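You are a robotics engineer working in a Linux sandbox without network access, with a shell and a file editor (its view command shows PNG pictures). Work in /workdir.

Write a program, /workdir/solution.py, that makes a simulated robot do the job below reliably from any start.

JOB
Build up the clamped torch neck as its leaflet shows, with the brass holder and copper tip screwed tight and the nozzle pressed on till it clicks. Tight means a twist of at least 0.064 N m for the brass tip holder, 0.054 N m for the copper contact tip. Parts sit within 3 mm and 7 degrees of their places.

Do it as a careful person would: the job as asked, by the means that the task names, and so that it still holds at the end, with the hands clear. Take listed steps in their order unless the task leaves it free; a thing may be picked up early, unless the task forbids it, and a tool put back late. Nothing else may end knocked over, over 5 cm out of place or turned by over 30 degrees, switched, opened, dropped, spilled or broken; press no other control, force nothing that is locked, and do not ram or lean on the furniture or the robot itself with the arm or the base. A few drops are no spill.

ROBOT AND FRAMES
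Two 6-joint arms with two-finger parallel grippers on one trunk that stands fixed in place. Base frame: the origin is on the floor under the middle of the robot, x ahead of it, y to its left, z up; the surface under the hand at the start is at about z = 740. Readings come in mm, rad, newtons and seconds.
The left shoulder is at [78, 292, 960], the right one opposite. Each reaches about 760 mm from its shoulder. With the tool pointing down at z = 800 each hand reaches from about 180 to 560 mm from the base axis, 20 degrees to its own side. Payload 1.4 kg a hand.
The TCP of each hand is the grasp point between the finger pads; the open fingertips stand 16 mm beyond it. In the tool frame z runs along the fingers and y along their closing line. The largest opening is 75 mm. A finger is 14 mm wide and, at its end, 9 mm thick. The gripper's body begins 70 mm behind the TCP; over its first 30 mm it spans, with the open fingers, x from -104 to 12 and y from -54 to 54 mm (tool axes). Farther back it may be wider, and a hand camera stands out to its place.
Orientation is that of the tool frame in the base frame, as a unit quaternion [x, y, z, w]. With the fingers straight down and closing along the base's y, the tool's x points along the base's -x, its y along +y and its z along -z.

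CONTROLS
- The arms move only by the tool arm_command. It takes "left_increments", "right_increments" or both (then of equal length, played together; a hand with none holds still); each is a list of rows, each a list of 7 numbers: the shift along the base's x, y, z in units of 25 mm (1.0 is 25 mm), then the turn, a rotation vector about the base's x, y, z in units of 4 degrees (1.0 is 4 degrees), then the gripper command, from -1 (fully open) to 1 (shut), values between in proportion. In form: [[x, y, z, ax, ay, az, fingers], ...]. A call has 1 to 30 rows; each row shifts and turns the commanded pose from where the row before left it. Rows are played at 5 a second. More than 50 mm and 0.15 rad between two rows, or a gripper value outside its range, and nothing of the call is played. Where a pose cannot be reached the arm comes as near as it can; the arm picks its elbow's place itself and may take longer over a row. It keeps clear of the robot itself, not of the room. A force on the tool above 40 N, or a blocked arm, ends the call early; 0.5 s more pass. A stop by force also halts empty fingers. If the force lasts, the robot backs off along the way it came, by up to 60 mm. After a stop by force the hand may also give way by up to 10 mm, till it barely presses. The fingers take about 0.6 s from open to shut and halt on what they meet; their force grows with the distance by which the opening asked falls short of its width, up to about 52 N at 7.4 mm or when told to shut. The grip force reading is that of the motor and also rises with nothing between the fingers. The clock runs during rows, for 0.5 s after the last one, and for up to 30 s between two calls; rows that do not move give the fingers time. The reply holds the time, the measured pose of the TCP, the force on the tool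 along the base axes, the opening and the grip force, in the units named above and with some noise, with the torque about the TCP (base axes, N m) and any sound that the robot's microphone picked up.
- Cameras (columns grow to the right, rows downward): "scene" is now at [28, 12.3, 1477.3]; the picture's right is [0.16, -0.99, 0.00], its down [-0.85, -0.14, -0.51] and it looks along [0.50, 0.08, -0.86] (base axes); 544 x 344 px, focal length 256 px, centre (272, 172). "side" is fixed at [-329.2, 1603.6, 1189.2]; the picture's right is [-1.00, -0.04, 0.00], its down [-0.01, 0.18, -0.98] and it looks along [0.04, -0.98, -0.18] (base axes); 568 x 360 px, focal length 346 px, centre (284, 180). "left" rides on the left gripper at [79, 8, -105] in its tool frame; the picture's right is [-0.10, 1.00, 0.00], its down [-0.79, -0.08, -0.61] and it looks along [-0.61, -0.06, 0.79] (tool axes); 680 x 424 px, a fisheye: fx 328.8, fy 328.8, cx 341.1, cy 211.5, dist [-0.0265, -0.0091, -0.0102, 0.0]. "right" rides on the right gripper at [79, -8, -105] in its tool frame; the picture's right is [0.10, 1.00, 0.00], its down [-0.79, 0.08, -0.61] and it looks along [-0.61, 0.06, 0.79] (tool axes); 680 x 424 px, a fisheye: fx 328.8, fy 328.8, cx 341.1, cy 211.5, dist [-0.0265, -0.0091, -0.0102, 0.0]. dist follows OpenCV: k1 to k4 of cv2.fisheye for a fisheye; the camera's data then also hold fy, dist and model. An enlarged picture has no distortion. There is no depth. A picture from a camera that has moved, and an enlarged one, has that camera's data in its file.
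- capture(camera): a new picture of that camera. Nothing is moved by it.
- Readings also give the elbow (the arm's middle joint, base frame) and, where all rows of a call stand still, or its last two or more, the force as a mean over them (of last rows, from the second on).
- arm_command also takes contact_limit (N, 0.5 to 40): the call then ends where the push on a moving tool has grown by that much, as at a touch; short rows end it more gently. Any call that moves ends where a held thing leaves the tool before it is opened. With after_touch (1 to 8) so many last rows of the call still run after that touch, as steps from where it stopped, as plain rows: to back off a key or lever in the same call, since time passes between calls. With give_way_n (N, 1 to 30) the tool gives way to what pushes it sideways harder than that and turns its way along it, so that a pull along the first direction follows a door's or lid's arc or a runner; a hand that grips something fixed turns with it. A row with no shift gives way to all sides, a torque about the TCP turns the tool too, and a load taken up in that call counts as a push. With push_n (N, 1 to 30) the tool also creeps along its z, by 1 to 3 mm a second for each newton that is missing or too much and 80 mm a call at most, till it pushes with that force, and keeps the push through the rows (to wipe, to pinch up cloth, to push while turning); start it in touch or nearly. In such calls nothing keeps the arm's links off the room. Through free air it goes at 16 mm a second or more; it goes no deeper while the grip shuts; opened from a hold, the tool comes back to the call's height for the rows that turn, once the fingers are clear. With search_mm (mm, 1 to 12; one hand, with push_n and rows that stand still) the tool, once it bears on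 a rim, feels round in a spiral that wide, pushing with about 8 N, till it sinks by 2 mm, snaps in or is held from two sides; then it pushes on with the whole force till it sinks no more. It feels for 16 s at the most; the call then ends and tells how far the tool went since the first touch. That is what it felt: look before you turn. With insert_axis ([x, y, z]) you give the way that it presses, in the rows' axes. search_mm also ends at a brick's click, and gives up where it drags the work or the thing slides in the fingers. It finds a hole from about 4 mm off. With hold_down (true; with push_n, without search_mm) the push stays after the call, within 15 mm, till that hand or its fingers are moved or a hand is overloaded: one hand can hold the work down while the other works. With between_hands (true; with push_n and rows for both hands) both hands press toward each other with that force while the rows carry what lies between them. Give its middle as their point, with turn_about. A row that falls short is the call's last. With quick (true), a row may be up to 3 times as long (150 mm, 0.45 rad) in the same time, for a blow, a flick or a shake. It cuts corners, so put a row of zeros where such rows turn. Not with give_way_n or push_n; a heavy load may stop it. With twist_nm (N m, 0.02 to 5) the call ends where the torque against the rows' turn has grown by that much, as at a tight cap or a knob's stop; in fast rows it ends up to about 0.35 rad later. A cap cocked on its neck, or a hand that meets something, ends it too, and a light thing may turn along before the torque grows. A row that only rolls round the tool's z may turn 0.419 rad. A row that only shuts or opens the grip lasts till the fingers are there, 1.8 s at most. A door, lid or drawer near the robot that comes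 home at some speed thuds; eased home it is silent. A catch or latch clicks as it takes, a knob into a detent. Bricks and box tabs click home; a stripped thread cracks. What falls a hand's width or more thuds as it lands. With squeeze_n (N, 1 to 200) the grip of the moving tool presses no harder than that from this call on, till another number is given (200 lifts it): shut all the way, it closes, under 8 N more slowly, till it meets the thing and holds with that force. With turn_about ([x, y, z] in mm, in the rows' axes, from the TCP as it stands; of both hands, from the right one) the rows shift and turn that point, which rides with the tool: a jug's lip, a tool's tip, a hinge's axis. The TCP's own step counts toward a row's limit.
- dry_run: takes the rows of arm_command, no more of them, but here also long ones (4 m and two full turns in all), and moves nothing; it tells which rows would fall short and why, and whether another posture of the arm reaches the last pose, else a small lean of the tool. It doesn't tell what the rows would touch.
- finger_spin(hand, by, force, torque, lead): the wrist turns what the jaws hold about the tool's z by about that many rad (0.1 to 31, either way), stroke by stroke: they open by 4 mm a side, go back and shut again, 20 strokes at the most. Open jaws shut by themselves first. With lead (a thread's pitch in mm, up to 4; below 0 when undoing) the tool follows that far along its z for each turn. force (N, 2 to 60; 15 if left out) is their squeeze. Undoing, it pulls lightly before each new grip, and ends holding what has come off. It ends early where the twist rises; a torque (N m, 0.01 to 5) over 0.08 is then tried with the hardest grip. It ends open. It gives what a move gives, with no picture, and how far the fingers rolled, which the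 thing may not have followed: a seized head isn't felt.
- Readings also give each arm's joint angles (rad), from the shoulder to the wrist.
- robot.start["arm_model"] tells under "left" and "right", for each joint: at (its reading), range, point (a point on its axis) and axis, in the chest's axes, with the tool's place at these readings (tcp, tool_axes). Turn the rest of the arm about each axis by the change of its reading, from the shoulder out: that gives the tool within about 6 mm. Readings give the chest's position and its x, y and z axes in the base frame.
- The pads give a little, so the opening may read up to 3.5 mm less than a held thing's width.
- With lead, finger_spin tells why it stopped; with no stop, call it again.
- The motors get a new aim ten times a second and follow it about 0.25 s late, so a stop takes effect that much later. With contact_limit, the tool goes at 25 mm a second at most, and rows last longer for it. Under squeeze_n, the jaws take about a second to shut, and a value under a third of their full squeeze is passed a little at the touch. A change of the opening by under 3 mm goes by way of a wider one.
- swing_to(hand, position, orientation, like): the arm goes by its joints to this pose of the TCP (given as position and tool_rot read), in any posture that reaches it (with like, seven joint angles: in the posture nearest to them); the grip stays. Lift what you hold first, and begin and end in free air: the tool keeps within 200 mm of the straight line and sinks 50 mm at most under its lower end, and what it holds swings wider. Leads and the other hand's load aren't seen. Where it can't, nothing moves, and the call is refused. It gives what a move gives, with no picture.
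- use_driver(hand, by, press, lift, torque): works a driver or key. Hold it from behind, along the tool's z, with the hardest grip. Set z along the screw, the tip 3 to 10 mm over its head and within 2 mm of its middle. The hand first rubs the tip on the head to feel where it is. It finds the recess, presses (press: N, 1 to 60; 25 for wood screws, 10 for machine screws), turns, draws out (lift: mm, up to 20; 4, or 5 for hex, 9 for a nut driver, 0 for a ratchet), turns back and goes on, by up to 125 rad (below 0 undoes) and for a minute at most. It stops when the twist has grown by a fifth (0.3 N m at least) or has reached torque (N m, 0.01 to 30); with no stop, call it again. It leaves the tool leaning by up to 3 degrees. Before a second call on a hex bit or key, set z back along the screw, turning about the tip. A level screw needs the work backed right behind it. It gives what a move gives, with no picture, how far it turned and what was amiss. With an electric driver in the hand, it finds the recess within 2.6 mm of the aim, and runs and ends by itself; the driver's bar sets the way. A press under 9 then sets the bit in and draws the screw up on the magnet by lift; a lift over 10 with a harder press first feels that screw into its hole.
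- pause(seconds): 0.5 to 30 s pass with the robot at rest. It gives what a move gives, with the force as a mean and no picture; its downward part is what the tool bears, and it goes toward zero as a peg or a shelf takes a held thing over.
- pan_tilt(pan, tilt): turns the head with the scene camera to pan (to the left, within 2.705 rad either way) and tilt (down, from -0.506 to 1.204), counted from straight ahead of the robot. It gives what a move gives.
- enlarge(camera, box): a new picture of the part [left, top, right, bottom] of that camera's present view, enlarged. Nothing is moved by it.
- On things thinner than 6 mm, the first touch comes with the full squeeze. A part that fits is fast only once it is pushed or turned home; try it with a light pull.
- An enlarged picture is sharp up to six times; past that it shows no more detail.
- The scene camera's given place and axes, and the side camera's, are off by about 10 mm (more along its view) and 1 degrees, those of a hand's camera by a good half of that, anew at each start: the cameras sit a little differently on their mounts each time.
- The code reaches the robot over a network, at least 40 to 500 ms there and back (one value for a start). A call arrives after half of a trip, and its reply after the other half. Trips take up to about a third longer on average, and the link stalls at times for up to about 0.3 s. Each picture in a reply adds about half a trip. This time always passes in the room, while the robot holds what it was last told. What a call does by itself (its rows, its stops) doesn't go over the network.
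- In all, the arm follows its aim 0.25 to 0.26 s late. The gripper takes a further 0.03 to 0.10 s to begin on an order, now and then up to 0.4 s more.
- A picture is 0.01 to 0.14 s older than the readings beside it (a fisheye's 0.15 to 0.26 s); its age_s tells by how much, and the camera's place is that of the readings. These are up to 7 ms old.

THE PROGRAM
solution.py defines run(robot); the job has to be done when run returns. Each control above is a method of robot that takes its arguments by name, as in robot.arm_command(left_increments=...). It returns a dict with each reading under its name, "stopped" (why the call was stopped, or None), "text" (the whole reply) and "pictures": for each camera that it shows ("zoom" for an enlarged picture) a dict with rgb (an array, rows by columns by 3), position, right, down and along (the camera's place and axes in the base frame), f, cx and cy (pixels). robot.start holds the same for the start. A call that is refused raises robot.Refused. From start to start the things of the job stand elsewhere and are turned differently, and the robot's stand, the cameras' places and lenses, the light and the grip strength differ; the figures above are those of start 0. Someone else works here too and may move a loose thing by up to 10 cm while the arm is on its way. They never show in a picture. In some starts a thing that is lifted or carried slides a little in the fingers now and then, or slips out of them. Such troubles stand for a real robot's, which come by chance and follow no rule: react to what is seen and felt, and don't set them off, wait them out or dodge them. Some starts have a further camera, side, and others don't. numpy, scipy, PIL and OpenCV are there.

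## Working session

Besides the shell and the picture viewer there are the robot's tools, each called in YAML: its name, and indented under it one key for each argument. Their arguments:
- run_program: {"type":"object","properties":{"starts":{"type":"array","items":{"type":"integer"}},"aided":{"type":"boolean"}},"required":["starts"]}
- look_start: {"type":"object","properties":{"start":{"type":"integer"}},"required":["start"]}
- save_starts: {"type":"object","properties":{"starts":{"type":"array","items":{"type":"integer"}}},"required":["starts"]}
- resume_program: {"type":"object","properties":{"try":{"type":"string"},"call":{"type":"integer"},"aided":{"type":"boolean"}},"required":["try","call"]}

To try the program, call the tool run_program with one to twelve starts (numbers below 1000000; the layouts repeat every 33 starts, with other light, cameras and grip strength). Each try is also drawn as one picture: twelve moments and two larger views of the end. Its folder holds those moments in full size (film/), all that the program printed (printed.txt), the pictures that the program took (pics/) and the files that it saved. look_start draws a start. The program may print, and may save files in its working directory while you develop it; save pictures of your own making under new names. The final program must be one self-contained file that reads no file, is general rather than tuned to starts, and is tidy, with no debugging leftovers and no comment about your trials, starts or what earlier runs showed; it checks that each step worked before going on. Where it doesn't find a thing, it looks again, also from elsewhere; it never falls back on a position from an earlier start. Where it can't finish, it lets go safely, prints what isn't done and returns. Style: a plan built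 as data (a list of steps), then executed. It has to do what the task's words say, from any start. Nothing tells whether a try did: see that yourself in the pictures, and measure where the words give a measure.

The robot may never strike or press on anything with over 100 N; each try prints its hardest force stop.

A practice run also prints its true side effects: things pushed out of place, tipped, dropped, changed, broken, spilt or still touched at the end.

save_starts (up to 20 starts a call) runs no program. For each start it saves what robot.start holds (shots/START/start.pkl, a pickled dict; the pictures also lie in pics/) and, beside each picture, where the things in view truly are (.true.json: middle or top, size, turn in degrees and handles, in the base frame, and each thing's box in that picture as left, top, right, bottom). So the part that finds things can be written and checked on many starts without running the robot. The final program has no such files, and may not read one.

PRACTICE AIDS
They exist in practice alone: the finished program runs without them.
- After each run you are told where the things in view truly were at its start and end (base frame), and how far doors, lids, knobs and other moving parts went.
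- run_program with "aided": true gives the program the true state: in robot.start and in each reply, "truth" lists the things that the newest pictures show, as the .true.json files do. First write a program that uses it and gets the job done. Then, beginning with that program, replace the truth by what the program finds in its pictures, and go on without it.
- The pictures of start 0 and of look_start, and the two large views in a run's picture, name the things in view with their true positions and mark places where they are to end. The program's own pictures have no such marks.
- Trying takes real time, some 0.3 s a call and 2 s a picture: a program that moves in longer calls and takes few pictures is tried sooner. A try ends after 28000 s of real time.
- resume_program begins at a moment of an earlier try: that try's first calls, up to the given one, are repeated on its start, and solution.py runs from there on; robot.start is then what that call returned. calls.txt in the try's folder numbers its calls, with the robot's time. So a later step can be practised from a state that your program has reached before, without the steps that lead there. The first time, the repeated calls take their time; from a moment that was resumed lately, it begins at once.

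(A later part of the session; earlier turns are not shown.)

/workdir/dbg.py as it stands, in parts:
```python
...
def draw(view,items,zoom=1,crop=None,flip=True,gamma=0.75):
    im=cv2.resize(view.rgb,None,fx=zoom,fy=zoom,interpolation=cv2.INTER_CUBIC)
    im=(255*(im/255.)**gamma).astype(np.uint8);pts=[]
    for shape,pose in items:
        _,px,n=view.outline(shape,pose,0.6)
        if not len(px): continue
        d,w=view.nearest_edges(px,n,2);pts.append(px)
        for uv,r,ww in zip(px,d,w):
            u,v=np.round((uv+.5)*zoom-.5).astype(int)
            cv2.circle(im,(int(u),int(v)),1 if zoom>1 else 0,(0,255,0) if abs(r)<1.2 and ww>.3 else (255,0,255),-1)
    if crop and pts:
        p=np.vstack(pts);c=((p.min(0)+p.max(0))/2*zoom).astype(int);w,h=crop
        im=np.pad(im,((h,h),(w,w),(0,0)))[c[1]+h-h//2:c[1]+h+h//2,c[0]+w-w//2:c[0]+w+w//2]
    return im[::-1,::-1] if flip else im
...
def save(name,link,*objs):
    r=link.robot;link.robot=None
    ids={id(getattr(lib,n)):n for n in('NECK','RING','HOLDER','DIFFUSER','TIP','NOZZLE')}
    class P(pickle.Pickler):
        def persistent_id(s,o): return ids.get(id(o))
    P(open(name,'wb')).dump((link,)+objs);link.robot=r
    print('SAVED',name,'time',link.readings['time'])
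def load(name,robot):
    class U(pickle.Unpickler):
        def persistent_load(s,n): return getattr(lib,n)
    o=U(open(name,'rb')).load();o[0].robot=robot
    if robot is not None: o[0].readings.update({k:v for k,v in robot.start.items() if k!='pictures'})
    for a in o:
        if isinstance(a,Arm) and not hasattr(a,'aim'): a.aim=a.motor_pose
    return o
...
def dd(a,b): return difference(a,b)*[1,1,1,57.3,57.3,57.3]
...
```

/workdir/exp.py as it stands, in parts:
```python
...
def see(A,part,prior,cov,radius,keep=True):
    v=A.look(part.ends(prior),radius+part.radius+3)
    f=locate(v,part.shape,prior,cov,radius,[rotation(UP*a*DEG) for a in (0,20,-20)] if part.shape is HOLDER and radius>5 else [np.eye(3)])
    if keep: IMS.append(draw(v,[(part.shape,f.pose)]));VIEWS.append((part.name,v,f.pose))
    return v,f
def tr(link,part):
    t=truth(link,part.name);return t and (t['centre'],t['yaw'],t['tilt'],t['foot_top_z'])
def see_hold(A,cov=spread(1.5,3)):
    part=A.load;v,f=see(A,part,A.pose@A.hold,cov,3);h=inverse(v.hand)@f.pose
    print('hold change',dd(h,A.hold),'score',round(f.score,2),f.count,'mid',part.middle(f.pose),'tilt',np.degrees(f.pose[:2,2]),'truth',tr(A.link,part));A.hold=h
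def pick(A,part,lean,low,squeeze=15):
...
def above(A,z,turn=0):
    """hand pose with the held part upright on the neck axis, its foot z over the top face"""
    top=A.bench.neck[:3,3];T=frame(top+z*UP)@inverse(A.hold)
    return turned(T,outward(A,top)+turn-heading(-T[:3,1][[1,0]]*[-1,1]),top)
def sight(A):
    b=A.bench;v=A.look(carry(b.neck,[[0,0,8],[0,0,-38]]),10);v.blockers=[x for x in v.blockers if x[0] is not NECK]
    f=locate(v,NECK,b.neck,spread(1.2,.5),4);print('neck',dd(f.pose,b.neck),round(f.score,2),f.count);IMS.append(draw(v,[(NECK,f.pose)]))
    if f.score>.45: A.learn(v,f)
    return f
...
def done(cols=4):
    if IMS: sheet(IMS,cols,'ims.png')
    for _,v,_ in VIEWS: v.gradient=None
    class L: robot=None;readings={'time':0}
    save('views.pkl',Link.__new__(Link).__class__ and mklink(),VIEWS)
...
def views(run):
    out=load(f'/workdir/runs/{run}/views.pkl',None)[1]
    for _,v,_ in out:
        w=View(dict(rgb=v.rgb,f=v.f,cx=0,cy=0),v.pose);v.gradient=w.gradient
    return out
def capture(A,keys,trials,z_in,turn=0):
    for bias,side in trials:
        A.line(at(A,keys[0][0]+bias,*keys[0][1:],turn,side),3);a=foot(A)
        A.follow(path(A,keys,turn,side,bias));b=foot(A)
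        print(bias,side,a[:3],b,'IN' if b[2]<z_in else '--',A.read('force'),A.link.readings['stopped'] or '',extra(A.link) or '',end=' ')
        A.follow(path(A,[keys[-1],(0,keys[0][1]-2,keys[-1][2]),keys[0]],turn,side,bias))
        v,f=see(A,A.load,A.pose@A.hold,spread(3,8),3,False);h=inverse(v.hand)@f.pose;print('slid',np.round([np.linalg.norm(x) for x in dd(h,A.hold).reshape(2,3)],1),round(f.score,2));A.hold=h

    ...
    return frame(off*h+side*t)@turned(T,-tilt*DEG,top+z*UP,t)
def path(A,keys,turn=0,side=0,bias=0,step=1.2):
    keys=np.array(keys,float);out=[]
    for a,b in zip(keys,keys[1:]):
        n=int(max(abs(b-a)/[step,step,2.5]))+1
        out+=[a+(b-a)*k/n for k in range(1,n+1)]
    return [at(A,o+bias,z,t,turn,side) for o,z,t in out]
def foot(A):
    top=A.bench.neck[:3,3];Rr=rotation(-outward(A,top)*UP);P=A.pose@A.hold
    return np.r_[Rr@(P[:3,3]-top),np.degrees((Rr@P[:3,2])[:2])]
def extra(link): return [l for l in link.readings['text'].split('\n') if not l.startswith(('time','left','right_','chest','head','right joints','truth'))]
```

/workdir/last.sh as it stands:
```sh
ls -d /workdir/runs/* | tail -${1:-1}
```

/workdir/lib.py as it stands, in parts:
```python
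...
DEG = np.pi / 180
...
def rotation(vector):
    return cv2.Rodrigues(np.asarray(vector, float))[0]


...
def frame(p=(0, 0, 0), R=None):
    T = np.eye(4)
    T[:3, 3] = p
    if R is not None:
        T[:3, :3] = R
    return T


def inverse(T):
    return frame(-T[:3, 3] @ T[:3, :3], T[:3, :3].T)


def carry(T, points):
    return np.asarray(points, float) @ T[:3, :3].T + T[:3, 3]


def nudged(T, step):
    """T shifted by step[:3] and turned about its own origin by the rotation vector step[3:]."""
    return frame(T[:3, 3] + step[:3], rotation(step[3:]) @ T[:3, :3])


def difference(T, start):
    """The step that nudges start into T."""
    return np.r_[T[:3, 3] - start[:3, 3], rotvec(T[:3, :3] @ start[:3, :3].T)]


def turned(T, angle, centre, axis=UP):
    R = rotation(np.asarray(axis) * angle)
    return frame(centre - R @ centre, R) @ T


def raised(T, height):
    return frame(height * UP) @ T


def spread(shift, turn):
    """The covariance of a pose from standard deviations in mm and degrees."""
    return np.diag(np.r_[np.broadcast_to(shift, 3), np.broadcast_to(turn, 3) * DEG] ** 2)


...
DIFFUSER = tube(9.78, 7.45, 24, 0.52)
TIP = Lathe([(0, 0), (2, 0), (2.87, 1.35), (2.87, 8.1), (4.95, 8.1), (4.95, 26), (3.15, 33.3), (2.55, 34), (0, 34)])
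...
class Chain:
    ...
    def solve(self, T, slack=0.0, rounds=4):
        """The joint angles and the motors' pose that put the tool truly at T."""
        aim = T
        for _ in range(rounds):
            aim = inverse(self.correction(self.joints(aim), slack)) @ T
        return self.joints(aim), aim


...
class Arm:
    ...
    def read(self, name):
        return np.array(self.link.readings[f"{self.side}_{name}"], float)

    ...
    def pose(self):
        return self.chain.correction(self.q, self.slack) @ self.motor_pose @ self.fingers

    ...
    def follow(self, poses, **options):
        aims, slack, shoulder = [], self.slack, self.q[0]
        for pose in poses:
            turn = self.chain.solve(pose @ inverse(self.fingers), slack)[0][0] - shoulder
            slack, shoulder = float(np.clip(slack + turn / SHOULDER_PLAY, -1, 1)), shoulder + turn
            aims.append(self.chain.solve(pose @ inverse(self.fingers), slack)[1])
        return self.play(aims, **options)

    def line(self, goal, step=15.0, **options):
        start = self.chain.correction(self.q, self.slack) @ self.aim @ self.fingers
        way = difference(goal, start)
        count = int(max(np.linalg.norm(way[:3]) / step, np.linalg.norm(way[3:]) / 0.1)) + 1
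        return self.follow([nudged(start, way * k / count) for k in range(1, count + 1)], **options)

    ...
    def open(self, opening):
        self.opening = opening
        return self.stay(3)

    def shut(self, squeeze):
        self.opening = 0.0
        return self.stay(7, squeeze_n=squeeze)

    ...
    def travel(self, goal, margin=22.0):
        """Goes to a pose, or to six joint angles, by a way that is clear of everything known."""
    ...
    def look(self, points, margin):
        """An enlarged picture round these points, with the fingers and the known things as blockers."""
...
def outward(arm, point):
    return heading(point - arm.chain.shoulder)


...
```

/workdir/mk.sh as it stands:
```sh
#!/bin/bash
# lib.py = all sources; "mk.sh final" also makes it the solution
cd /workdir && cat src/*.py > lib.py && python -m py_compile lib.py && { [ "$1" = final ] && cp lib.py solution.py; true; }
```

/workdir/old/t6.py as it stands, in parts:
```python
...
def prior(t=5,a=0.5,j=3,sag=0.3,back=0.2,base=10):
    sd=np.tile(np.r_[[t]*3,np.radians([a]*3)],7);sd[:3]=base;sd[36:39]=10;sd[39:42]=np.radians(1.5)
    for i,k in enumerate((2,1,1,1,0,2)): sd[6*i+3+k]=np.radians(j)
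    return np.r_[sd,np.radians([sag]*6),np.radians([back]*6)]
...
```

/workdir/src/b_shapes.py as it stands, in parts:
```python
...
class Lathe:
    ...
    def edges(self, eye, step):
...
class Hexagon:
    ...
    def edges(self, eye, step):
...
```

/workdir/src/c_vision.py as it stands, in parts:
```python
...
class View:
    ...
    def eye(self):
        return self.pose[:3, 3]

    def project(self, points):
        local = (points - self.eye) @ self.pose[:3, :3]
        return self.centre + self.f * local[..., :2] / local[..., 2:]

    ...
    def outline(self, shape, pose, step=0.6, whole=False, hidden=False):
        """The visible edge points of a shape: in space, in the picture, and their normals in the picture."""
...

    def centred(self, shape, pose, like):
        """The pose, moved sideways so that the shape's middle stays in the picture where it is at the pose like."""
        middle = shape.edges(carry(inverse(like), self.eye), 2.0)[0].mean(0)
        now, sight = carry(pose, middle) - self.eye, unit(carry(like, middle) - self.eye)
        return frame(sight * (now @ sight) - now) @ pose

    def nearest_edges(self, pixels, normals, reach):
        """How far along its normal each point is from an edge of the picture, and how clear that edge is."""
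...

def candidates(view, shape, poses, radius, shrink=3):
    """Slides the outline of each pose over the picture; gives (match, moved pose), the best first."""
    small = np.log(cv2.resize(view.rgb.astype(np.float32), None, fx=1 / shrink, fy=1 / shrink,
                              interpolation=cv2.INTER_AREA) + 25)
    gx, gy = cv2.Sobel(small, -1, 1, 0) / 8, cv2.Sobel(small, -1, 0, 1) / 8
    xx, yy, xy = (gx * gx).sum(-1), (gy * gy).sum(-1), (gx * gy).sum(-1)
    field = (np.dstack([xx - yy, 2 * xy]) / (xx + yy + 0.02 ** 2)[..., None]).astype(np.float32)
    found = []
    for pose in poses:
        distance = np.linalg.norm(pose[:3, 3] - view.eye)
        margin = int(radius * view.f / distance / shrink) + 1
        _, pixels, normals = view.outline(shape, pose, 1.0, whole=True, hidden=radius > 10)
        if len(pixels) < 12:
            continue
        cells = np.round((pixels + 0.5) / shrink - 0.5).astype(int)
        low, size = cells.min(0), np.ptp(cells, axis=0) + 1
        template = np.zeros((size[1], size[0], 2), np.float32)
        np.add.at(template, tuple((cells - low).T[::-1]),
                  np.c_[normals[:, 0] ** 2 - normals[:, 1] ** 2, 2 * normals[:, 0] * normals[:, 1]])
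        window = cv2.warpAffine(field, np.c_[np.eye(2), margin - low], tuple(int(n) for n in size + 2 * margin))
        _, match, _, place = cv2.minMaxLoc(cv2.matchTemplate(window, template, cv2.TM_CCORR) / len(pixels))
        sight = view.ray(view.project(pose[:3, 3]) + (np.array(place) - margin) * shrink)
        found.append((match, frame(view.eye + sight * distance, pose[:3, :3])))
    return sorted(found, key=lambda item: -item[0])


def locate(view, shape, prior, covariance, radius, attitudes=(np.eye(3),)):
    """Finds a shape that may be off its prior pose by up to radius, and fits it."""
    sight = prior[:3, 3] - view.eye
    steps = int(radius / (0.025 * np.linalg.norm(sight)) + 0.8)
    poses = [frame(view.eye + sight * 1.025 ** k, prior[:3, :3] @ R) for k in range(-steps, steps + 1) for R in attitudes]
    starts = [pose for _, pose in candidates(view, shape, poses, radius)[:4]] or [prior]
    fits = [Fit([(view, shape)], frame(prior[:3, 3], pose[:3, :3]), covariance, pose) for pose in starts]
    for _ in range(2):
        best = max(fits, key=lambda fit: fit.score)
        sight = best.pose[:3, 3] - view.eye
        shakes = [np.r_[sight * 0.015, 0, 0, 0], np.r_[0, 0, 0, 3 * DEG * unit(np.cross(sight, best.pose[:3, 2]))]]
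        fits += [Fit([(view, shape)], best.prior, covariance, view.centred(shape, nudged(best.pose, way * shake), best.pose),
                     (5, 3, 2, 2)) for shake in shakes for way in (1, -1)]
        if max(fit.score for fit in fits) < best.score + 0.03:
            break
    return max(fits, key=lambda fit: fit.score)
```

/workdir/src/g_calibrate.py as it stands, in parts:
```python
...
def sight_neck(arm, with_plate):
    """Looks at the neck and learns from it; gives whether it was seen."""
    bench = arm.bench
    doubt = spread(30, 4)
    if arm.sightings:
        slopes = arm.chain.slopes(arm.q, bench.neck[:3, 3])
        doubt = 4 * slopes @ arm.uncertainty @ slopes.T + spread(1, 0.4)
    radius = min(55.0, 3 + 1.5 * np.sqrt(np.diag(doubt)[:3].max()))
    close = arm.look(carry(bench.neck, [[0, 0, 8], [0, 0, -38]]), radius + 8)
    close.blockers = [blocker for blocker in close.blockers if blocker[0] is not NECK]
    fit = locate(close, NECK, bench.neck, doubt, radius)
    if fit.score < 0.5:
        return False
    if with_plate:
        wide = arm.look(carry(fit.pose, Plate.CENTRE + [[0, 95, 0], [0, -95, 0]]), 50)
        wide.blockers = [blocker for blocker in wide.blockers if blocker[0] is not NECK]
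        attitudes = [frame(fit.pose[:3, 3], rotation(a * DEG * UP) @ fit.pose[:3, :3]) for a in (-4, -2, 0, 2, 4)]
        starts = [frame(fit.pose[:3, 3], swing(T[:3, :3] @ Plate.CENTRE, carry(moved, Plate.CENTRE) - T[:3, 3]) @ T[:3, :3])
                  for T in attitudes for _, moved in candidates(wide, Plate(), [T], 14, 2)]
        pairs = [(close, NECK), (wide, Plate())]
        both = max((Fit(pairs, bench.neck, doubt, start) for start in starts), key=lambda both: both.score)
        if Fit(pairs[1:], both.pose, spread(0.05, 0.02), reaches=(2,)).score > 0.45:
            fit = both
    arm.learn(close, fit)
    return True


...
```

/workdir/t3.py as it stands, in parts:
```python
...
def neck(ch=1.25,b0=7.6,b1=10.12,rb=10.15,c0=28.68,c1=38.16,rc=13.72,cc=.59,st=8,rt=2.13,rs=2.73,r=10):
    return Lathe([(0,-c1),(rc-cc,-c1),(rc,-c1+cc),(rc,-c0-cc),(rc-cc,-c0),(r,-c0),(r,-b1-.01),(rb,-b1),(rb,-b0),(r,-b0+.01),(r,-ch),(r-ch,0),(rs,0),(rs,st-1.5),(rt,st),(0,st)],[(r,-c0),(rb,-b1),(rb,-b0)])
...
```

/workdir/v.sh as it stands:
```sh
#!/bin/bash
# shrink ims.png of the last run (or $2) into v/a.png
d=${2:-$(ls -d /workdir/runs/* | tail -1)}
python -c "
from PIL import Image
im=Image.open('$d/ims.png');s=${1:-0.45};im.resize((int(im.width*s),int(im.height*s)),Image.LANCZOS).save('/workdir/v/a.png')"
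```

```bash
cd /workdir; python - <<'EOF'
s=open('src/c_vision.py').read()
a=s.index("    def centred(");b=s.index("def candidates(")
s=s[:a]+'''    def edges_near(self, pixels, normals, reach, most=5):
        """The picture's edges along each point's normal: their distances, and how clear they are (0 to 1)."""
        offsets = np.arange(-reach - 0.5, reach + 0.51, 0.5)
        across = 0
        for aside in (-1.5, 0, 1.5):
            at = pixels[:, None] + offsets[:, None] * normals[:, None] + aside * (normals[:, ::-1] * [1, -1])[:, None]
            across = across + sum(cv2.remap(self.gradient[k], at.astype(np.float32), None, cv2.INTER_LINEAR)
                                  * normals[:, k, None, None] for k in (0, 1)) / 3
        strength = np.linalg.norm(across, axis=-1)
        left, middle, right = strength[:, :-2], strength[:, 1:-1], strength[:, 2:]
        peaks = middle * ((middle >= left) & (middle > right))
        distance = offsets[1:-1] + 0.5 * np.clip(0.5 * (left - right) / np.minimum(left - 2 * middle + right, -1e-9), -1, 1)
        best = np.argsort(-peaks, axis=1)[:, :most]
        return np.take_along_axis(distance, best, 1), np.clip((np.take_along_axis(peaks, best, 1) - 0.006) / 0.02, 0, 1)


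class Fit:
    """The pose at which shapes lie best on the edges in some views, given a prior pose and its covariance."""
    PIXEL_ERROR = 2.5
    THOROUGH, QUICK = ((14, 160), (9, 160), (4, 30), (2.5, 1)), ((12, 40), (5, 10))

    def __init__(self, pairs, prior, covariance, start=None, rounds=THOROUGH):
        self.prior, self.stiffness = prior, np.linalg.inv(covariance)
        self.pose, self.score, self.count = prior if start is None else start, 0.0, 0
        self.information, self.random = np.zeros((6, 6)), np.random.default_rng(0)
        for reach, tries in rounds:
            found = [self.measure(view, shape, reach) for view, shape in pairs]
            found = [edges for edges in found if edges is not None]
            if sum(len(edges[0]) for edges in found) < 12:
                self.score = 0.0
                return
            self.improve(*(np.concatenate(column) for column in zip(*found)), reach, tries)

    def measure(self, view, shape, reach):
        points, pixels, normals = view.outline(shape, self.pose)
        if len(points):
            motions = list(np.eye(3)) + [np.cross(axis, points - self.pose[:3, 3]) for axis in np.eye(3)]
            slopes = [((view.project(points + 1e-4 * m) - pixels) * normals).sum(1) * 1e4 for m in motions]
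            return np.array(slopes).T, *view.edges_near(pixels, normals, reach)

    def improve(self, slopes, distance, clarity, reach, tries):
        """Pulls many scattered poses to the edges nearest them, and keeps the one that ends best."""
        self.count, stride = len(slopes), -(-len(slopes) // 160) if tries > 1 else 1
        slopes, distance, clarity = slopes[::stride], distance[::stride], clarity[::stride]
        to_prior, worth = difference(self.prior, self.pose), stride / self.PIXEL_ERROR ** 2
        scatter = np.linalg.inv(slopes.T @ slopes / len(slopes) * (5 / reach) ** 2 + self.stiffness)
        steps = self.random.normal(size=(tries, 6)) @ np.linalg.cholesky(scatter).T * np.linspace(0, 1.3, tries)[:, None]
        products = (slopes[:, :, None] * slopes[:, None]).reshape(-1, 36)
        for width in np.geomspace(0.3 * reach + 0.5, 0.9, 8):
            miss = (distance.T[:, None] - steps @ slopes.T).astype(np.float32)
            trust = clarity.T[:, None].astype(np.float32) / (1 + (miss / np.float32(width)) ** 2) ** 2
            trust *= trust.max(0) / (trust.sum(0) + 1e-6) * worth
            information = (trust.sum(0) @ products).reshape(-1, 6, 6)
            pull = (trust * miss).sum(0) @ slopes + (to_prior - steps) @ self.stiffness
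            steps = steps + np.linalg.solve(information + self.stiffness, pull[..., None])[..., 0]
        miss = distance.T[:, None] - steps @ slopes.T
        agreement = (clarity.T[:, None] * np.exp(-(miss / 1.2) ** 2)).max(0).sum(1)
        best = np.argmax(agreement * worth - 0.5 * (((steps - to_prior) @ self.stiffness) * (steps - to_prior)).sum(1))
        self.pose, self.information = nudged(self.pose, steps[best]), information[best]
        self.score = float((clarity.T * (abs(miss[:, best]) < 1.2)).max(0).mean())


'''+s[b:]
a=s.index("    fits = [Fit([(view, shape)], frame(")
s=s[:a]+'''    fits = [Fit([(view, shape)], frame(prior[:3, 3], pose[:3, :3]), covariance, pose, Fit.QUICK) for pose in starts]
    best = max(fits, key=lambda fit: fit.score)
    return Fit([(view, shape)], best.prior, covariance, best.pose)
'''
open('src/c_vision.py','w').write(s)
s=open('src/g_calibrate.py').read()
s=s.replace("reaches=(2,)","rounds=[(2.5, 1)]")
open('src/g_calibrate.py','w').write(s)
s=open('dbg.py').read()
s=s.replace("d,w=view.nearest_edges(px,n,2);","d,w=[x[:,0] for x in view.edges_near(px,n,1.5)];")
open('dbg.py','w').write(s)
EOF
./mk.sh; cat > t1.py <<'EOF'
from exp import *
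import time
V=views('022_start0');rng=np.random.default_rng(0)
for ks,S in (((0,1,2,3,4,5),DIFFUSER),((7,8,9,10,11,12),TIP)):
  for k in ks:
    v,p=V[k][1:];v.blockers=[b for b in v.blockers if isinstance(b[0],Fingers)];out={};t=time.time()
    for i in range(10):
        f=locate(v,S,nudged(p,rng.normal(size=6)*[2,2,2,.05,.05,.05]),spread(5,6),6);h=inverse(v.hand)@f.pose
        key=(round(float(np.linalg.norm(f.pose[:3,3]-v.eye))*2)/2,round(float(np.degrees(np.arctan2(h[0,2],-h[2,2])))))
        out.setdefault(key,[]).append(f.score)
    print(k,[(key,round(float(max(s)),2),len(s)) for key,s in sorted(out.items(),key=lambda i:-max(i[1]))[:5]],round((time.time()-t)/10,2))
EOF
python t1.py
```

```text
0 [((160.0, -45), 0.93, 8), ((160.5, -45), 0.92, 2)] 0.37
1 [((146.5, -45), 0.83, 10)] 0.41
2 [((144.5, -45), 0.77, 5), ((141.0, -46), 0.75, 1), ((140.5, -45), 0.75, 1), ((142.0, -47), 0.73, 1), ((142.0, -48), 0.68, 1)] 0.38
3 [((142.5, -45), 0.89, 8), ((145.0, -48), 0.73, 2)] 0.32
4 [((142.5, -45), 0.89, 10)] 0.32
5 [((143.0, -45), 0.97, 9), ((145.0, -50), 0.61, 1)] 0.31
7 [((163.5, -45), 0.99, 8), ((164.0, -45), 0.98, 1), ((164.0, -46), 0.96, 1)] 0.31
8 [((148.0, -44), 0.99, 6), ((148.0, -45), 0.99, 3), ((155.5, -47), 0.23, 1)] 0.37
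9 [((145.0, -44), 0.91, 9), ((145.0, -43), 0.91, 1)] 0.3
10 [((146.0, -39), 0.96, 4), ((146.0, -40), 0.96, 6)] 0.32
11 [((146.0, -39), 0.99, 8), ((146.0, -40), 0.98, 1), ((144.5, -39), 0.92, 1)] 0.32
12 [((144.5, -39), 0.87, 6), ((145.0, -39), 0.84, 4)] 0.24
```

```bash
cd /workdir; grep -n "416\.[0-9]\|415\.\|414\." runs/022_start0/calls.txt; python - <<'EOF'
s=open('exp.py').read()
a=s.index("def capture(")
s=s[:a]+'''def attempt(A,keys,z0,bias=0,side=0,turn=0):
    keys=[(o,z+z0,t) for o,z,t in keys];o,z,t=keys[0]
    A.line(at(A,o+bias,z+4,t,turn,side),3);goal=at(A,o+bias,z,t,turn,side);A.line(goal,1.2)
    e=difference(A.pose,goal)[:3];trim=frame(-e*[.5,.5,1])
    A.follow([trim@T for T in path(A,keys,turn,side,bias)]);return e,foot(A)
def capture(A,keys,z0,trials,z_in,turn=0):
    for bias,side in trials:
        e,b=attempt(A,keys,z0,bias,side,turn)
        print(bias,side,e,b-[0,0,z0,0,0],'IN' if b[2]<z0+z_in else '--',A.read('force'),A.link.readings['stopped'] or '',extra(A.link) or '',end=' ')
        A.line(at(A,b[0],z0+6,keys[-1][2],turn,b[1]),2)
        print('out %.1f'%(foot(A)[2]-z0),end=' ')
        v,f=see(A,A.load,A.pose@A.hold,spread(3,8),3,False);h=inverse(v.hand)@f.pose;print('slid',np.round([np.linalg.norm(x) for x in dd(h,A.hold).reshape(2,3)],1),round(f.score,2));A.hold=h
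'''
open('exp.py','w').write(s)
s=open('dbg.py').read()
s=s.replace("    return o\ndef show","    return o\ndef show")
open('dbg.py','w').write(s)
EOF
cat > solution.py <<'EOF'
import sys; sys.path.insert(0,'/workdir')
from exp import *
def run(robot):
  try:
    link,bench,A,B=load('/workdir/runs/022_start0/s4.pkl',robot)
    ring,holder,diff,tip,noz=bench.parts
    A.aim=nudged(A.aim,np.r_[0,0,2.,0,0,0])
    see_hold(A)
    keys=[(-3.5,4,15),(-3.5,-1.5,15),(-.5,-3,15),(1.5,-4,14),(1,-6.5,6),(.3,-9,1)]
    capture(A,keys,26,[(0,0),(2,0),(-2,0),(0,1),(0,-1),(0,2),(0,-2),(-3.5,0),(3.5,0)],-5)
    for k in range(3):
        e,b=attempt(A,keys+[(0,-13,0)],26);print(b)
        if b[2]<18: break
    else: return
    A.line(at(A,0,.5,0),3);print(foot(A),A.read('force'))
    A.open(36);diff.pose=bench.neck.copy();diff.mounted=True;A.load=None
    A.line(A.pose@frame([0,0,-35]))
    v,f=see(A,diff,diff.pose,spread(1.5,2),3);print('diff',dd(f.pose,diff.pose),f.score,tr(link,diff));sight(A)
    pick(A,tip,45*DEG,11,60)
    A.travel(at(A,0,42,0));sight(A);see_hold(A)
    A.line(at(A,0,31,0));sight(A);see_hold(A)
    save('s5.pkl',link,bench,A,B)
    keys=[(-2,3,0),(-2,-1,0),(1.5,-2,0),(.5,-3,0),(0,-4,0)]
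    capture(A,keys,26,[(0,0),(2,0),(-2,0),(0,1),(0,-1),(0,2),(0,-2)],-2.2)
  finally: done(6)
EOF
```

```text
258:258 414.1 s enlarge
259:259 416.2 s arm_command
260:260 416.3 s enlarge
```

resume_program:
  try: "runs/022_start0"
  call: 261
  aided: true

```text
start 0: the program crashed; ended at 418 s after 1 calls; force stops 0; side effects: th diffuser is still touched; picture: runs/023_start0/film.png
truly, at the start (base frame, mm): insulator ring middle [408.0, 93.0, 746.0], turned -136.0 degrees; gas diffuser middle [459.0, 75.0, 752.0], turned -45.0 degrees; brass tip holder middle [443.0, -22.0, 765.0], turned -133.0 degrees; copper contact tip middle [357.0, -93.0, 757.0], turned 73.0 degrees; conical nozzle middle [393.0, 172.0, 778.0], turned 147.0 degrees; yellow control lead middle [407.0, -370.0, 745.0]; blue peg board middle [421.0, -129.0, 753.0], turned -94.0 degrees; yellow plug middle [523.0, -340.0, 749.0], turned -90.0 degrees; black power lead middle [408.0, -505.0, 746.0]; yellow plug middle [523.0, -400.0, 749.0], turned -90.0 degrees; black plug middle [523.0, -475.0, 751.0], turned -90.0 degrees; black plug middle [523.0, -535.0, 751.0], turned -90.0 degrees
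truly, at the end (base frame, mm): insulator ring middle [556.0, -25.0, 861.0], turned -101.0 degrees; gas diffuser middle [551.0, -28.0, 924.0], turned -16.0 degrees; brass tip holder middle [556.0, -25.0, 896.0], turned -31.0 degrees; conical nozzle middle [393.0, 172.0, 778.0], turned 147.0 degrees; blue peg board middle [421.0, -129.0, 753.0], turned -94.0 degrees; leaflet middle [849.0, -36.0, 873.0], turned -92.0 degrees; yellow plug middle [523.0, -340.0, 749.0], turned -90.0 degrees; yellow plug middle [523.0, -400.0, 749.0], turned -90.0 degrees; yellow control lead middle [407.0, -370.0, 745.0]
hold change [ 2.65  0.19  0.67 -0.34  0.13  0.17] score 0.96 225 mid [551.12 -26.58 924.37] tilt [-13.76  -8.59] truth ([551.0, -28.0, 924.0], -16.0, 17, [908.0, 939.0])
SAVED views.pkl time 0
Traceback (most recent call last):
  File "solution.py", line 10, in run
    capture(A,keys,26,[(0,0),(2,0),(-2,0),(0,1),(0,-1),(0,2),(0,-2),(-3.5,0),(3.5,0)],-5)
    ~~~~~~~^^^^^^^^^^^^^^^^^^^^^^^^^^^^^^^^^^^^^^^^^^^^^^^^^^^^^^^^^^^^^^^^^^^^^^^^^^^^^^
  File "/workdir/exp.py", line 70, in capture
    e,b=attempt(A,keys,z0,bias,side,turn)
        ~~~~~~~^^^^^^^^^^^^^^^^^^^^^^^^^^
  File "/workdir/exp.py", line 65, in attempt
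    A.line(at(A,o+bias,z+4,t,turn,side),3);goal=at(A,o+bias,z,t,turn,side);A.line(goal,1.2)
           ^^
NameError: name 'at' is not defined. Did you mean: 't'?
```

```bash
cd /workdir; d=$(./last.sh); head -19 $d/printed.txt | cut -c1-200
```

```text
hold change [ 2.65  0.19  0.67 -0.34  0.13  0.17] score 0.96 225 mid [551.12 -26.58 924.37] tilt [-13.76  -8.59] truth ([551.0, -28.0, 924.0], -16.0, 17, [908.0, 939.0])
SAVED views.pkl time 0
Traceback (most recent call last):
  File "solution.py", line 10, in run
    capture(A,keys,26,[(0,0),(2,0),(-2,0),(0,1),(0,-1),(0,2),(0,-2),(-3.5,0),(3.5,0)],-5)
    ~~~~~~~^^^^^^^^^^^^^^^^^^^^^^^^^^^^^^^^^^^^^^^^^^^^^^^^^^^^^^^^^^^^^^^^^^^^^^^^^^^^^^
  File "/workdir/exp.py", line 70, in capture
    e,b=attempt(A,keys,z0,bias,side,turn)
        ~~~~~~~^^^^^^^^^^^^^^^^^^^^^^^^^^
  File "/workdir/exp.py", line 65, in attempt
    A.line(at(A,o+bias,z+4,t,turn,side),3);goal=at(A,o+bias,z,t,turn,side);A.line(goal,1.2)
           ^^
NameError: name 'at' is not defined. Did you mean: 't'?
```

```bash
cd /workdir; sed -n 256,264p runs/022_start0/calls.txt; cat >> exp.py <<'EOF'
def at(A,off,z,tilt,turn=0,side=0):
    top=A.bench.neck[:3,3];y=outward(A,top)+turn;h=np.array([np.cos(y),np.sin(y),0]);t=np.cross(UP,h)
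    T=above(A,z,turn)
    return frame(off*h+side*t)@turned(T,-tilt*DEG,top+z*UP,t)
def path(A,keys,turn=0,side=0,bias=0,step=1.2):
    keys=np.array(keys,float);out=[]
    for a,b in zip(keys,keys[1:]):
        n=int(max(abs(b-a)/[step,step,2.5]))+1
        out+=[a+(b-a)*k/n for k in range(1,n+1)]
    return [at(A,o+bias,z,t,turn,side) for o,z,t in out]
def foot(A):
    top=A.bench.neck[:3,3];Rr=rotation(-outward(A,top)*UP);P=A.pose@A.hold
    return np.r_[Rr@(P[:3,3]-top),np.degrees((Rr@P[:3,2])[:2])]
def extra(link): return [l for l in link.readings['text'].split('\n') if not l.startswith(('time','left','right_','chest','head','right joints','truth'))]
EOF
sed -i 's/,side=0,bias=0,step=1.2):/,side=0,bias=0,step=1.2):/' exp.py
```

```text
256 412.6 s arm_command
257 412.8 s enlarge
258 414.1 s enlarge
259 416.2 s arm_command
260 416.3 s enlarge
261 417.5 s enlarge
262 419.4 s arm_command
263 423.0 s arm_command
264 426.9 s arm_command
```

resume_program:
  try: "runs/022_start0"
  call: 261
  aided: true

```text
start 0: the program ran to its end; ended at 604 s after 111 calls; force stops 0; side effects: th tip is still touched; picture: runs/024_start0/film.png
truly, at the start (base frame, mm): insulator ring middle [408.0, 93.0, 746.0], turned -136.0 degrees; gas diffuser middle [459.0, 75.0, 752.0], turned -45.0 degrees; brass tip holder middle [443.0, -22.0, 765.0], turned -133.0 degrees; copper contact tip middle [357.0, -93.0, 757.0], turned 73.0 degrees; conical nozzle middle [393.0, 172.0, 778.0], turned 147.0 degrees; yellow control lead middle [407.0, -370.0, 745.0]; blue peg board middle [421.0, -129.0, 753.0], turned -94.0 degrees; yellow plug middle [523.0, -340.0, 749.0], turned -90.0 degrees; black power lead middle [408.0, -505.0, 746.0]; yellow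 plug middle [523.0, -400.0, 749.0], turned -90.0 degrees; black plug middle [523.0, -475.0, 751.0], turned -90.0 degrees; black plug middle [523.0, -535.0, 751.0], turned -90.0 degrees
truly, at the end (base frame, mm): insulator ring middle [556.0, -25.0, 861.0], turned -101.0 degrees; gas diffuser middle [556.0, -24.0, 895.0], turned -16.0 degrees; brass tip holder middle [556.0, -25.0, 896.0], turned -31.0 degrees; copper contact tip middle [556.0, -25.0, 925.0], turned 32.0 degrees; conical nozzle middle [393.0, 172.0, 778.0], turned 147.0 degrees; blue peg board middle [421.0, -129.0, 753.0], turned -94.0 degrees; leaflet middle [849.0, -36.0, 873.0], turned -92.0 degrees; yellow plug middle [523.0, -340.0, 749.0], turned -90.0 degrees; yellow control lead middle [407.0, -370.0, 745.0]
 [-1.39  0.41 -7.19 -1.26 -0.25] IN [-6.  -3.1 -1.3]   out 1.8 slid [0.  0.2] 0.94
3.5 0 [-0.9  -0.61 -2.99] [ -0.2    0.55 -11.04   0.18  -0.27] IN [-7.1 -3.4 -1.6]   out 0.5 slid [0. 0.] 0.92
[-0.61  1.06 13.67  0.16 -0.34]
[-0.32  0.14 -0.85  0.04 -0.39] [-3.6 -1.8  5.8]
diff [-0.11  0.89  1.19  0.05  0.1   0.  ] 0.8041406398592477 ([556.0, -24.0, 895.0], -16.0, 0, [883.0, 907.0])
neck [-0.38  0.38  1.08 -0.07  0.19 -0.  ] 0.85 256
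grasp (np.float64(11.52132034355966), np.float64(0.6958212960709389)) [356.12 -95.87 767.26] z[11.85 38.74] yaw -107.0
seen [ 1.69  2.97  1.03  0.04  0.05 -0.  ] 0.9865771812080537
grasp (np.float64(12.549661705574431), np.float64(0.7072608379484477)) [357.82 -92.9  768.29] z[11.85 38.74] yaw -107.0
seen [-0.7  -0.81 -1.28  0.27  0.12  0.  ] 0.9328859060402684
miss [-0.26 -0.09 -2.73 -0.13  0.68 -0.65]
miss [ 0.41  0.26 -0.31 -0.08  0.11 -0.08]
gap 8.2 52.7 [ 1.3 -0.2 -0.1] [ 0.82 -0.4   0.22 -0.02  0.02 -0.27]
hold change [ 1.24 -0.34 -0.81 -0.35 -1.04  0.32] score 0.94 96 mid [359.   -92.19 757.46] tilt [ 0.05 -1.18] truth ([358.0, -93.0, 757.0], 73.0, 0, [740.0, 774.0])
hold change [-0.06 -0.07  0.11  0.04 -0.18  0.09] score 0.95 95 mid [359.3  -91.95 773.51] tilt [ 0.58 -1.3 ] truth ([358.0, -93.0, 773.0], 73.0, 1, [755.0, 790.0])
neck [ 0.77 -0.38  0.64  0.04 -0.12 -0.  ] 0.86 254
hold change [-0.16  0.09  0.31  0.   -0.02 -0.05] score 0.94 95 mid [556.24 -23.   940.05] tilt [ 0.63 -0.37] truth ([556.0, -23.0, 939.0], 29.0, 2, [922.0, 956.0])
neck [-0.39 -0.18 -0.3   0.08  0.01 -0.  ] 0.86 256
hold change [ 0.06 -0.01 -0.07  0.01  0.17 -0.01] score 0.93 95 mid [556.11 -22.48 929.07] tilt [ 0.79 -0.27] truth ([556.0, -23.0, 928.0], 29.0, 2, [911.0, 945.0])
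SAVED s5.pkl time 552.5
0 0 [-0.39  1.28 -3.19] [-0.8   0.75 -4.05  0.55 -0.58] IN [3.6 1.3 2.5]   out -0.9 slid [0.5 1.2] 0.92
2 0 [-0.75  0.11 -2.87] [-0.69 -0.53 -4.5   1.09 -0.41] IN [ 0.2 -0.5  5.3]   out -0.2 slid [0.4 1.7] 0.85
-2 0 [-0.23  0.15 -2.37] [-1.04  0.41 -4.33  0.14 -0.31] IN [-2.8 -1.8 -1.2]   out 1.1 slid [0.4 1.1] 0.86
0 1 [-1.26  0.99 -2.33] [-0.81  0.19 -4.26  0.56 -0.37] IN [1.2 1.4 3.6]   out 0.2 slid [0.5 1.1] 0.84
0 -1 [-0.84  0.73 -2.96] [-0.58 -1.02 -3.75  0.34 -0.64] IN [5.6 3.3 4.3]   out -1.1 slid [0.4 1.3] 0.88
0 2 [ 0.13  0.62 -2.72] [-0.02  2.79 -1.16  0.16 -0.54] -- [1.9 0.6 4.2]   out 3.2 slid [0.1 0.4] 0.97
0 -2 [-1.27  1.3  -2.64] [-0.37 -0.62 -3.96  0.66 -0.92] IN [1.2 0.5 3.1]   out 0.2 slid [0.3 1.5] 0.87
SAVED views.pkl time 0
```

```bash
cd /workdir; d=$(./last.sh); head -19 $d/printed.txt | cut -c1-200
```

```text
hold change [ 2.64  0.19  0.69 -0.36  0.1   0.17] score 0.93 219 mid [551.25 -26.59 924.3 ] tilt [-13.8   -8.61] truth ([551.0, -28.0, 924.0], -16.0, 17, [908.0, 939.0])
0 0 [-1.01  0.86  0.05] [-0.28 -0.01 -9.82 -0.79 -0.17] IN [-3.4 -1.3 -1.8]   out 3.1 slid [0.1 0.1] 0.88
2 0 [-0.62 -0.05 -0.94] [ -0.15   0.87 -10.    -0.38  -0.24] IN [-4.8 -2.3 -0.5]   out 2.5 slid [0.  0.1] 0.9
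-2 0 [-0.36 -0.36 -1.03] [-1.36  1.02 -8.23 -1.32 -0.09] IN [-4.2 -2.9  0.2]   out 2.5 slid [0.  0.1] 0.89
0 1 [-0.37 -1.02 -1.91] [-0.78  1.34 -8.66 -0.73  0.01] IN [-2.9 -2.6 -1.1]   out 2.3 slid [0.1 0. ] 0.91
0 -1 [-1.18 -0.13 -1.35] [-0.44 -0.25 -8.94 -1.05 -0.44] IN [-2.3 -2.5 -1. ]   out 2.3 slid [0. 0.] 0.89
0 2 [-1.53  0.86 -0.97] [ -0.25   1.77 -10.21  -1.05  -0.06] IN [-3.4 -2.7 -0.8]   out 1.7 slid [0. 0.] 0.88
0 -2 [-1.47 -0.61 -2.03] [ 0.12 -0.07 -8.88 -0.99 -0.61] IN [-5.4 -2.6 -0.7]   out 0.9 slid [2.7 0.6] 0.94
-3.5 0 [-1.37 -0.74 -3.18] [-1.39  0.41 -7.19 -1.26 -0.25] IN [-6.  -3.1 -1.3]   out 1.8 slid [0.  0.2] 0.94
3.5 0 [-0.9  -0.61 -2.99] [ -0.2    0.55 -11.04   0.18  -0.27] IN [-7.1 -3.4 -1.6]   out 0.5 slid [0. 0.] 0.92
[-0.61  1.06 13.67  0.16 -0.34]
[-0.32  0.14 -0.85  0.04 -0.39] [-3.6 -1.8  5.8]
diff [-0.11  0.89  1.19  0.05  0.1   0.  ] 0.8041406398592477 ([556.0, -24.0, 895.0], -16.0, 0, [883.0, 907.0])
neck [-0.38  0.38  1.08 -0.07  0.19 -0.  ] 0.85 256
grasp (np.float64(11.52132034355966), np.float64(0.6958212960709389)) [356.12 -95.87 767.26] z[11.85 38.74] yaw -107.0
seen [ 1.69  2.97  1.03  0.04  0.05 -0.  ] 0.9865771812080537
grasp (np.float64(12.549661705574431), np.float64(0.7072608379484477)) [357.82 -92.9  768.29] z[11.85 38.74] yaw -107.0
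seen [-0.7  -0.81 -1.28  0.27  0.12  0.  ] 0.9328859060402684
miss [-0.26 -0.09 -2.73 -0.13  0.68 -0.65]
```

```bash
cd /workdir
grep -n " 55[1-4]\.[0-9] s" runs/024_start0/calls.txt
cat > solution.py <<'EOF'
import sys; sys.path.insert(0,'/workdir')
from exp import *
def run(robot):
  try:
    link,bench,A,B=load('/workdir/runs/024_start0/s5.pkl',robot)
    ring,holder,diff,tip,noz=bench.parts
    A.aim=nudged(A.aim,np.r_[0,0,-2.,0,0,0])
    keys=[(-2,3,0),(-2,-1,0),(1.5,-2,0),(.5,-3,0),(0,-6,0)]
    e,b=attempt(A,keys,26,turn=0);print(e,b)
    z=21.;a0=0
    tip.pose=raised(bench.neck,21)
    for k in range(18):
        A.follow([at(A,0,z-.8,0,a*DEG) for a in np.linspace(a0,-40,14)[1:]]);a0=40
        print(k,foot(A)[:3],A.read('force'),A.read('wrist_torque')[2],A.gap,extra(link) or '',end=' ')
        A.open(22);z=max(z-.22,18.3);A.load=None
        v,f=see(A,tip,tip.pose,spread(1.5,1),3,k%4==0);tip.pose=frame(f.pose[:3,3])
        v2=A.look(carry(bench.neck,[[0,0,26],[0,0,-38]]),6);v2.blockers=[x for x in v2.blockers if x[0] is not NECK];g=locate(v2,NECK,bench.neck,spread(1.2,.5),4)
        print((f.pose-g.pose)[:3,3],round(f.score,2),round(g.score,2),tr(link,tip)[1::2])
        A.follow([at(A,0,z,0,a*DEG) for a in np.linspace(-40,40,14)[1:]])
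        if k<17: A.shut(60)
    tip.pose=raised(bench.neck,18);tip.mounted=True
    A.line(A.pose@frame([0,0,-35]))
    pick(A,noz,45*DEG,16,60)
    A.travel(at(A,0,62,0));sight(A);see_hold(A)
    A.line(at(A,0,35,0),4);sight(A);see_hold(A)
    save('s6.pkl',link,bench,A,B)
  finally: done(6)
EOF
```

```text
334:334 551.1 s enlarge
335:335 552.5 s arm_command
336:336 552.6 s enlarge
337:337 553.6 s enlarge
338:338 554.9 s arm_command
```

resume_program:
  try: "runs/024_start0"
  call: 337
  aided: true

```text
start 0: the program ran to its end; ended at 803 s after 132 calls; force stops 0; side effects: th nozzle is still touched; picture: runs/025_start0/film.png
truly, at the start (base frame, mm): insulator ring middle [408.0, 93.0, 746.0], turned -136.0 degrees; gas diffuser middle [459.0, 75.0, 752.0], turned -45.0 degrees; brass tip holder middle [443.0, -22.0, 765.0], turned -133.0 degrees; copper contact tip middle [357.0, -93.0, 757.0], turned 73.0 degrees; conical nozzle middle [393.0, 172.0, 778.0], turned 147.0 degrees; yellow control lead middle [407.0, -370.0, 745.0]; blue peg board middle [421.0, -129.0, 753.0], turned -94.0 degrees; yellow plug middle [523.0, -340.0, 749.0], turned -90.0 degrees; black power lead middle [408.0, -505.0, 746.0]; yellow plug middle [523.0, -400.0, 749.0], turned -90.0 degrees; black plug middle [523.0, -475.0, 751.0], turned -90.0 degrees; black plug middle [523.0, -535.0, 751.0], turned -90.0 degrees
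truly, at the end (base frame, mm): insulator ring middle [556.0, -25.0, 861.0], turned -101.0 degrees; gas diffuser middle [556.0, -24.0, 895.0], turned -17.0 degrees; brass tip holder middle [556.0, -25.0, 896.0], turned -31.0 degrees; conical nozzle middle [556.0, -26.0, 951.0], turned 149.0 degrees; blue peg board middle [421.0, -129.0, 753.0], turned -94.0 degrees; leaflet middle [849.0, -36.0, 873.0], turned -92.0 degrees; yellow plug middle [523.0, -340.0, 749.0], turned -90.0 degrees; yellow plug middle [523.0, -400.0, 749.0], turned -90.0 degrees; yellow control lead middle [407.0, -370.0, 745.0]
5  0.11 20.13] 0.98 0.83 (-123.0, [903.0, 937.0])
7 [-0.23  0.44 16.04] [-4.4 -3.7  0.6] 0.09 8.5  [-0.38 -0.02 19.81] 0.98 0.85 (158.0, [903.0, 937.0])
8 [ 0.04  0.29 16.96] [-7.7 -5.5 -0.5] 0.04 7.9  [-0.24 -0.01 19.47] 0.98 0.87 (79.0, [903.0, 937.0])
9 [ 0.1   0.06 16.62] [4.3 2.9 0.1] 0.16 8.3  [-0.04 -0.05 19.24] 0.98 0.84 (1.0, [902.0, 936.0])
10 [-0.42 -0.1  16.38] [-6.3 -5.1 -1.7] 0.06 8.4  [-0.15  0.02 19.08] 0.93 0.85 (-77.0, [902.0, 936.0])
11 [ 1.24 -0.79 15.84] [2.6 2.4 0.5] 0.01 8.1  [-0.38  0.03 18.95] 0.95 0.82 (-156.0, [902.0, 936.0])
12 [ 0.1  -0.53 15.84] [-5.8 -3.6 -0.7] 0.11 8.3  [-0.4   0.05 18.75] 0.99 0.83 (126.0, [902.0, 936.0])
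13 [-0.01 -1.13 16.72] [6.1 5.  3.1] 0.1 8.6  [-0.08 -0.09 18.38] 0.98 0.85 (48.0, [901.0, 935.0])
14 [ 0.92 -0.13 15.93] [-7.9 -6.4 -1.3] 0.1 7.8  [-0.05  0.   18.37] 0.94 0.83 (29.0, [901.0, 935.0])
15 [ 0.97 -0.24 15.68] [-4.9 -4.9 -0.8] 0.1 8.0  [-0.16  0.08 18.53] 0.93 0.84 (29.0, [901.0, 935.0])
16 [ 1.05 -0.6  15.29] [-6.4 -4.9  0. ] 0.14 7.9  [-0.13 -0.01 18.3 ] 0.96 0.84 (29.0, [901.0, 935.0])
17 [ 1.66 -1.83 15.93] [-7.  -5.  -0.6] 0.04 8.0  [-0.06  0.05 18.42] 0.93 0.83 (29.0, [901.0, 935.0])
grasp (np.float64(16.52132034355966), np.float64(0.4222644478641988)) [390.33 170.64 772.26] z[36.1  18.39] yaw -153.0
seen [-1.77  0.65  1.28  0.76 -0.48 -0.36] 0.848339784961339
grasp (np.float64(17.802427974769806), np.float64(0.4212509114788495)) [388.55 171.31 773.54] z[36.21 18.17] yaw -153.4
seen [-2.46  1.4  -0.44  0.6  -0.39  0.01] 0.8428077658551704
miss [ 0.36  0.91 -0.08  0.8   1.17  0.23]
miss [ 1.01 -0.59 -0.56 -0.14 -0.04 -0.34]
gap 26.1 52.1 [ 0.  -2.2  0.6] [-1.24  0.28 -1.57 -0.32  0.02 -0.03]
hold change [-1.51 -1.19  0.09  0.25  0.19 -0.26] score 0.8 369 mid [388.39 174.99 779.57] tilt [0.16 0.53] truth ([392.0, 174.0, 778.0], 147.0, 1, [740.0, 816.0])
hold change [-0.16 -0.1   0.18 -0.02 -0.31 -0.17] score 0.82 372 mid [388.43 172.5  793.85] tilt [0.7  0.64] truth ([390.0, 172.0, 792.0], 147.0, 1, [753.0, 830.0])
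neck [-0.1   1.4   1.07  0.07  0.02 -0.  ] 0.84 190
hold change [ 0.22  0.12 -0.2  -0.18  0.5   0.11] score 0.8 372 mid [556.02 -24.72 979.3 ] tilt [2.39 0.03] truth ([555.0, -27.0, 978.0], 149.0, 2, [939.0, 1016.0])
neck [-0.43  1.16  0.8   0.12 -0.05 -0.  ] 0.85 257
hold change [ 0.03  0.01 -0.03 -0.09  0.05 -0.07] score 0.8 372 mid [556.63 -24.06 952.7 ] tilt [ 1.98 -0.22] truth ([556.0, -26.0, 951.0], 149.0, 2, [913.0, 990.0])
SAVED s6.pkl time 802.2
SAVED views.pkl time 0
```

```bash
cd /workdir; d=$(./last.sh); head -14 $d/printed.txt | cut -c1-200; ./v.sh 0.45
```

```text
[-0.81 -0.51 -1.55] [-1.17  1.13 21.38  0.66 -0.17]
0 [-0.57  0.96 21.1 ] [-1.6 -0.8  2.1] 0.01 8.2  [-0.05 -0.02 21.27] 0.97 0.89 (-10.0, [904.0, 938.0])
1 [-0.59  1.39 18.02] [8.1 6.  0.7] 0.08 8.9  [-0.08  0.01 20.99] 0.98 0.87 (-89.0, [904.0, 938.0])
2 [-0.32  0.61 18.63] [-4.6 -3.  -0.2] 0.05 8.6  [-0.03 -0.02 20.77] 0.98 0.88 (-167.0, [904.0, 938.0])
3 [-0.21  0.68 18.67] [-6.9 -6.6 -1.5] 0.08 8.2  [-0.29  0.04 20.7 ] 0.98 0.85 (114.0, [904.0, 938.0])
4 [ 0.24  0.85 16.47] [-4.8 -4.2  0. ] 0.05 8.6  [-0.25  0.   20.42] 0.97 0.86 (35.0, [903.0, 937.0])
5 [-0.25  0.37 17.63] [-7.3 -5.7 -1.3] 0.02 7.8  [ 0.05 -0.07 20.07] 0.98 0.88 (-44.0, [903.0, 937.0])
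6 [ 0.31  0.19 16.86] [5.1 3.7 0.1] 0.08 8.7  [-0.35  0.11 20.13] 0.98 0.83 (-123.0, [903.0, 937.0])
7 [-0.23  0.44 16.04] [-4.4 -3.7  0.6] 0.09 8.5  [-0.38 -0.02 19.81] 0.98 0.85 (158.0, [903.0, 937.0])
8 [ 0.04  0.29 16.96] [-7.7 -5.5 -0.5] 0.04 7.9  [-0.24 -0.01 19.47] 0.98 0.87 (79.0, [903.0, 937.0])
9 [ 0.1   0.06 16.62] [4.3 2.9 0.1] 0.16 8.3  [-0.04 -0.05 19.24] 0.98 0.84 (1.0, [902.0, 936.0])
10 [-0.42 -0.1  16.38] [-6.3 -5.1 -1.7] 0.06 8.4  [-0.15  0.02 19.08] 0.93 0.85 (-77.0, [902.0, 936.0])
11 [ 1.24 -0.79 15.84] [2.6 2.4 0.5] 0.01 8.1  [-0.38  0.03 18.95] 0.95 0.82 (-156.0, [902.0, 936.0])
12 [ 0.1  -0.53 15.84] [-5.8 -3.6 -0.7] 0.11 8.3  [-0.4   0.05 18.75] 0.99 0.83 (126.0, [902.0, 936.0])
```

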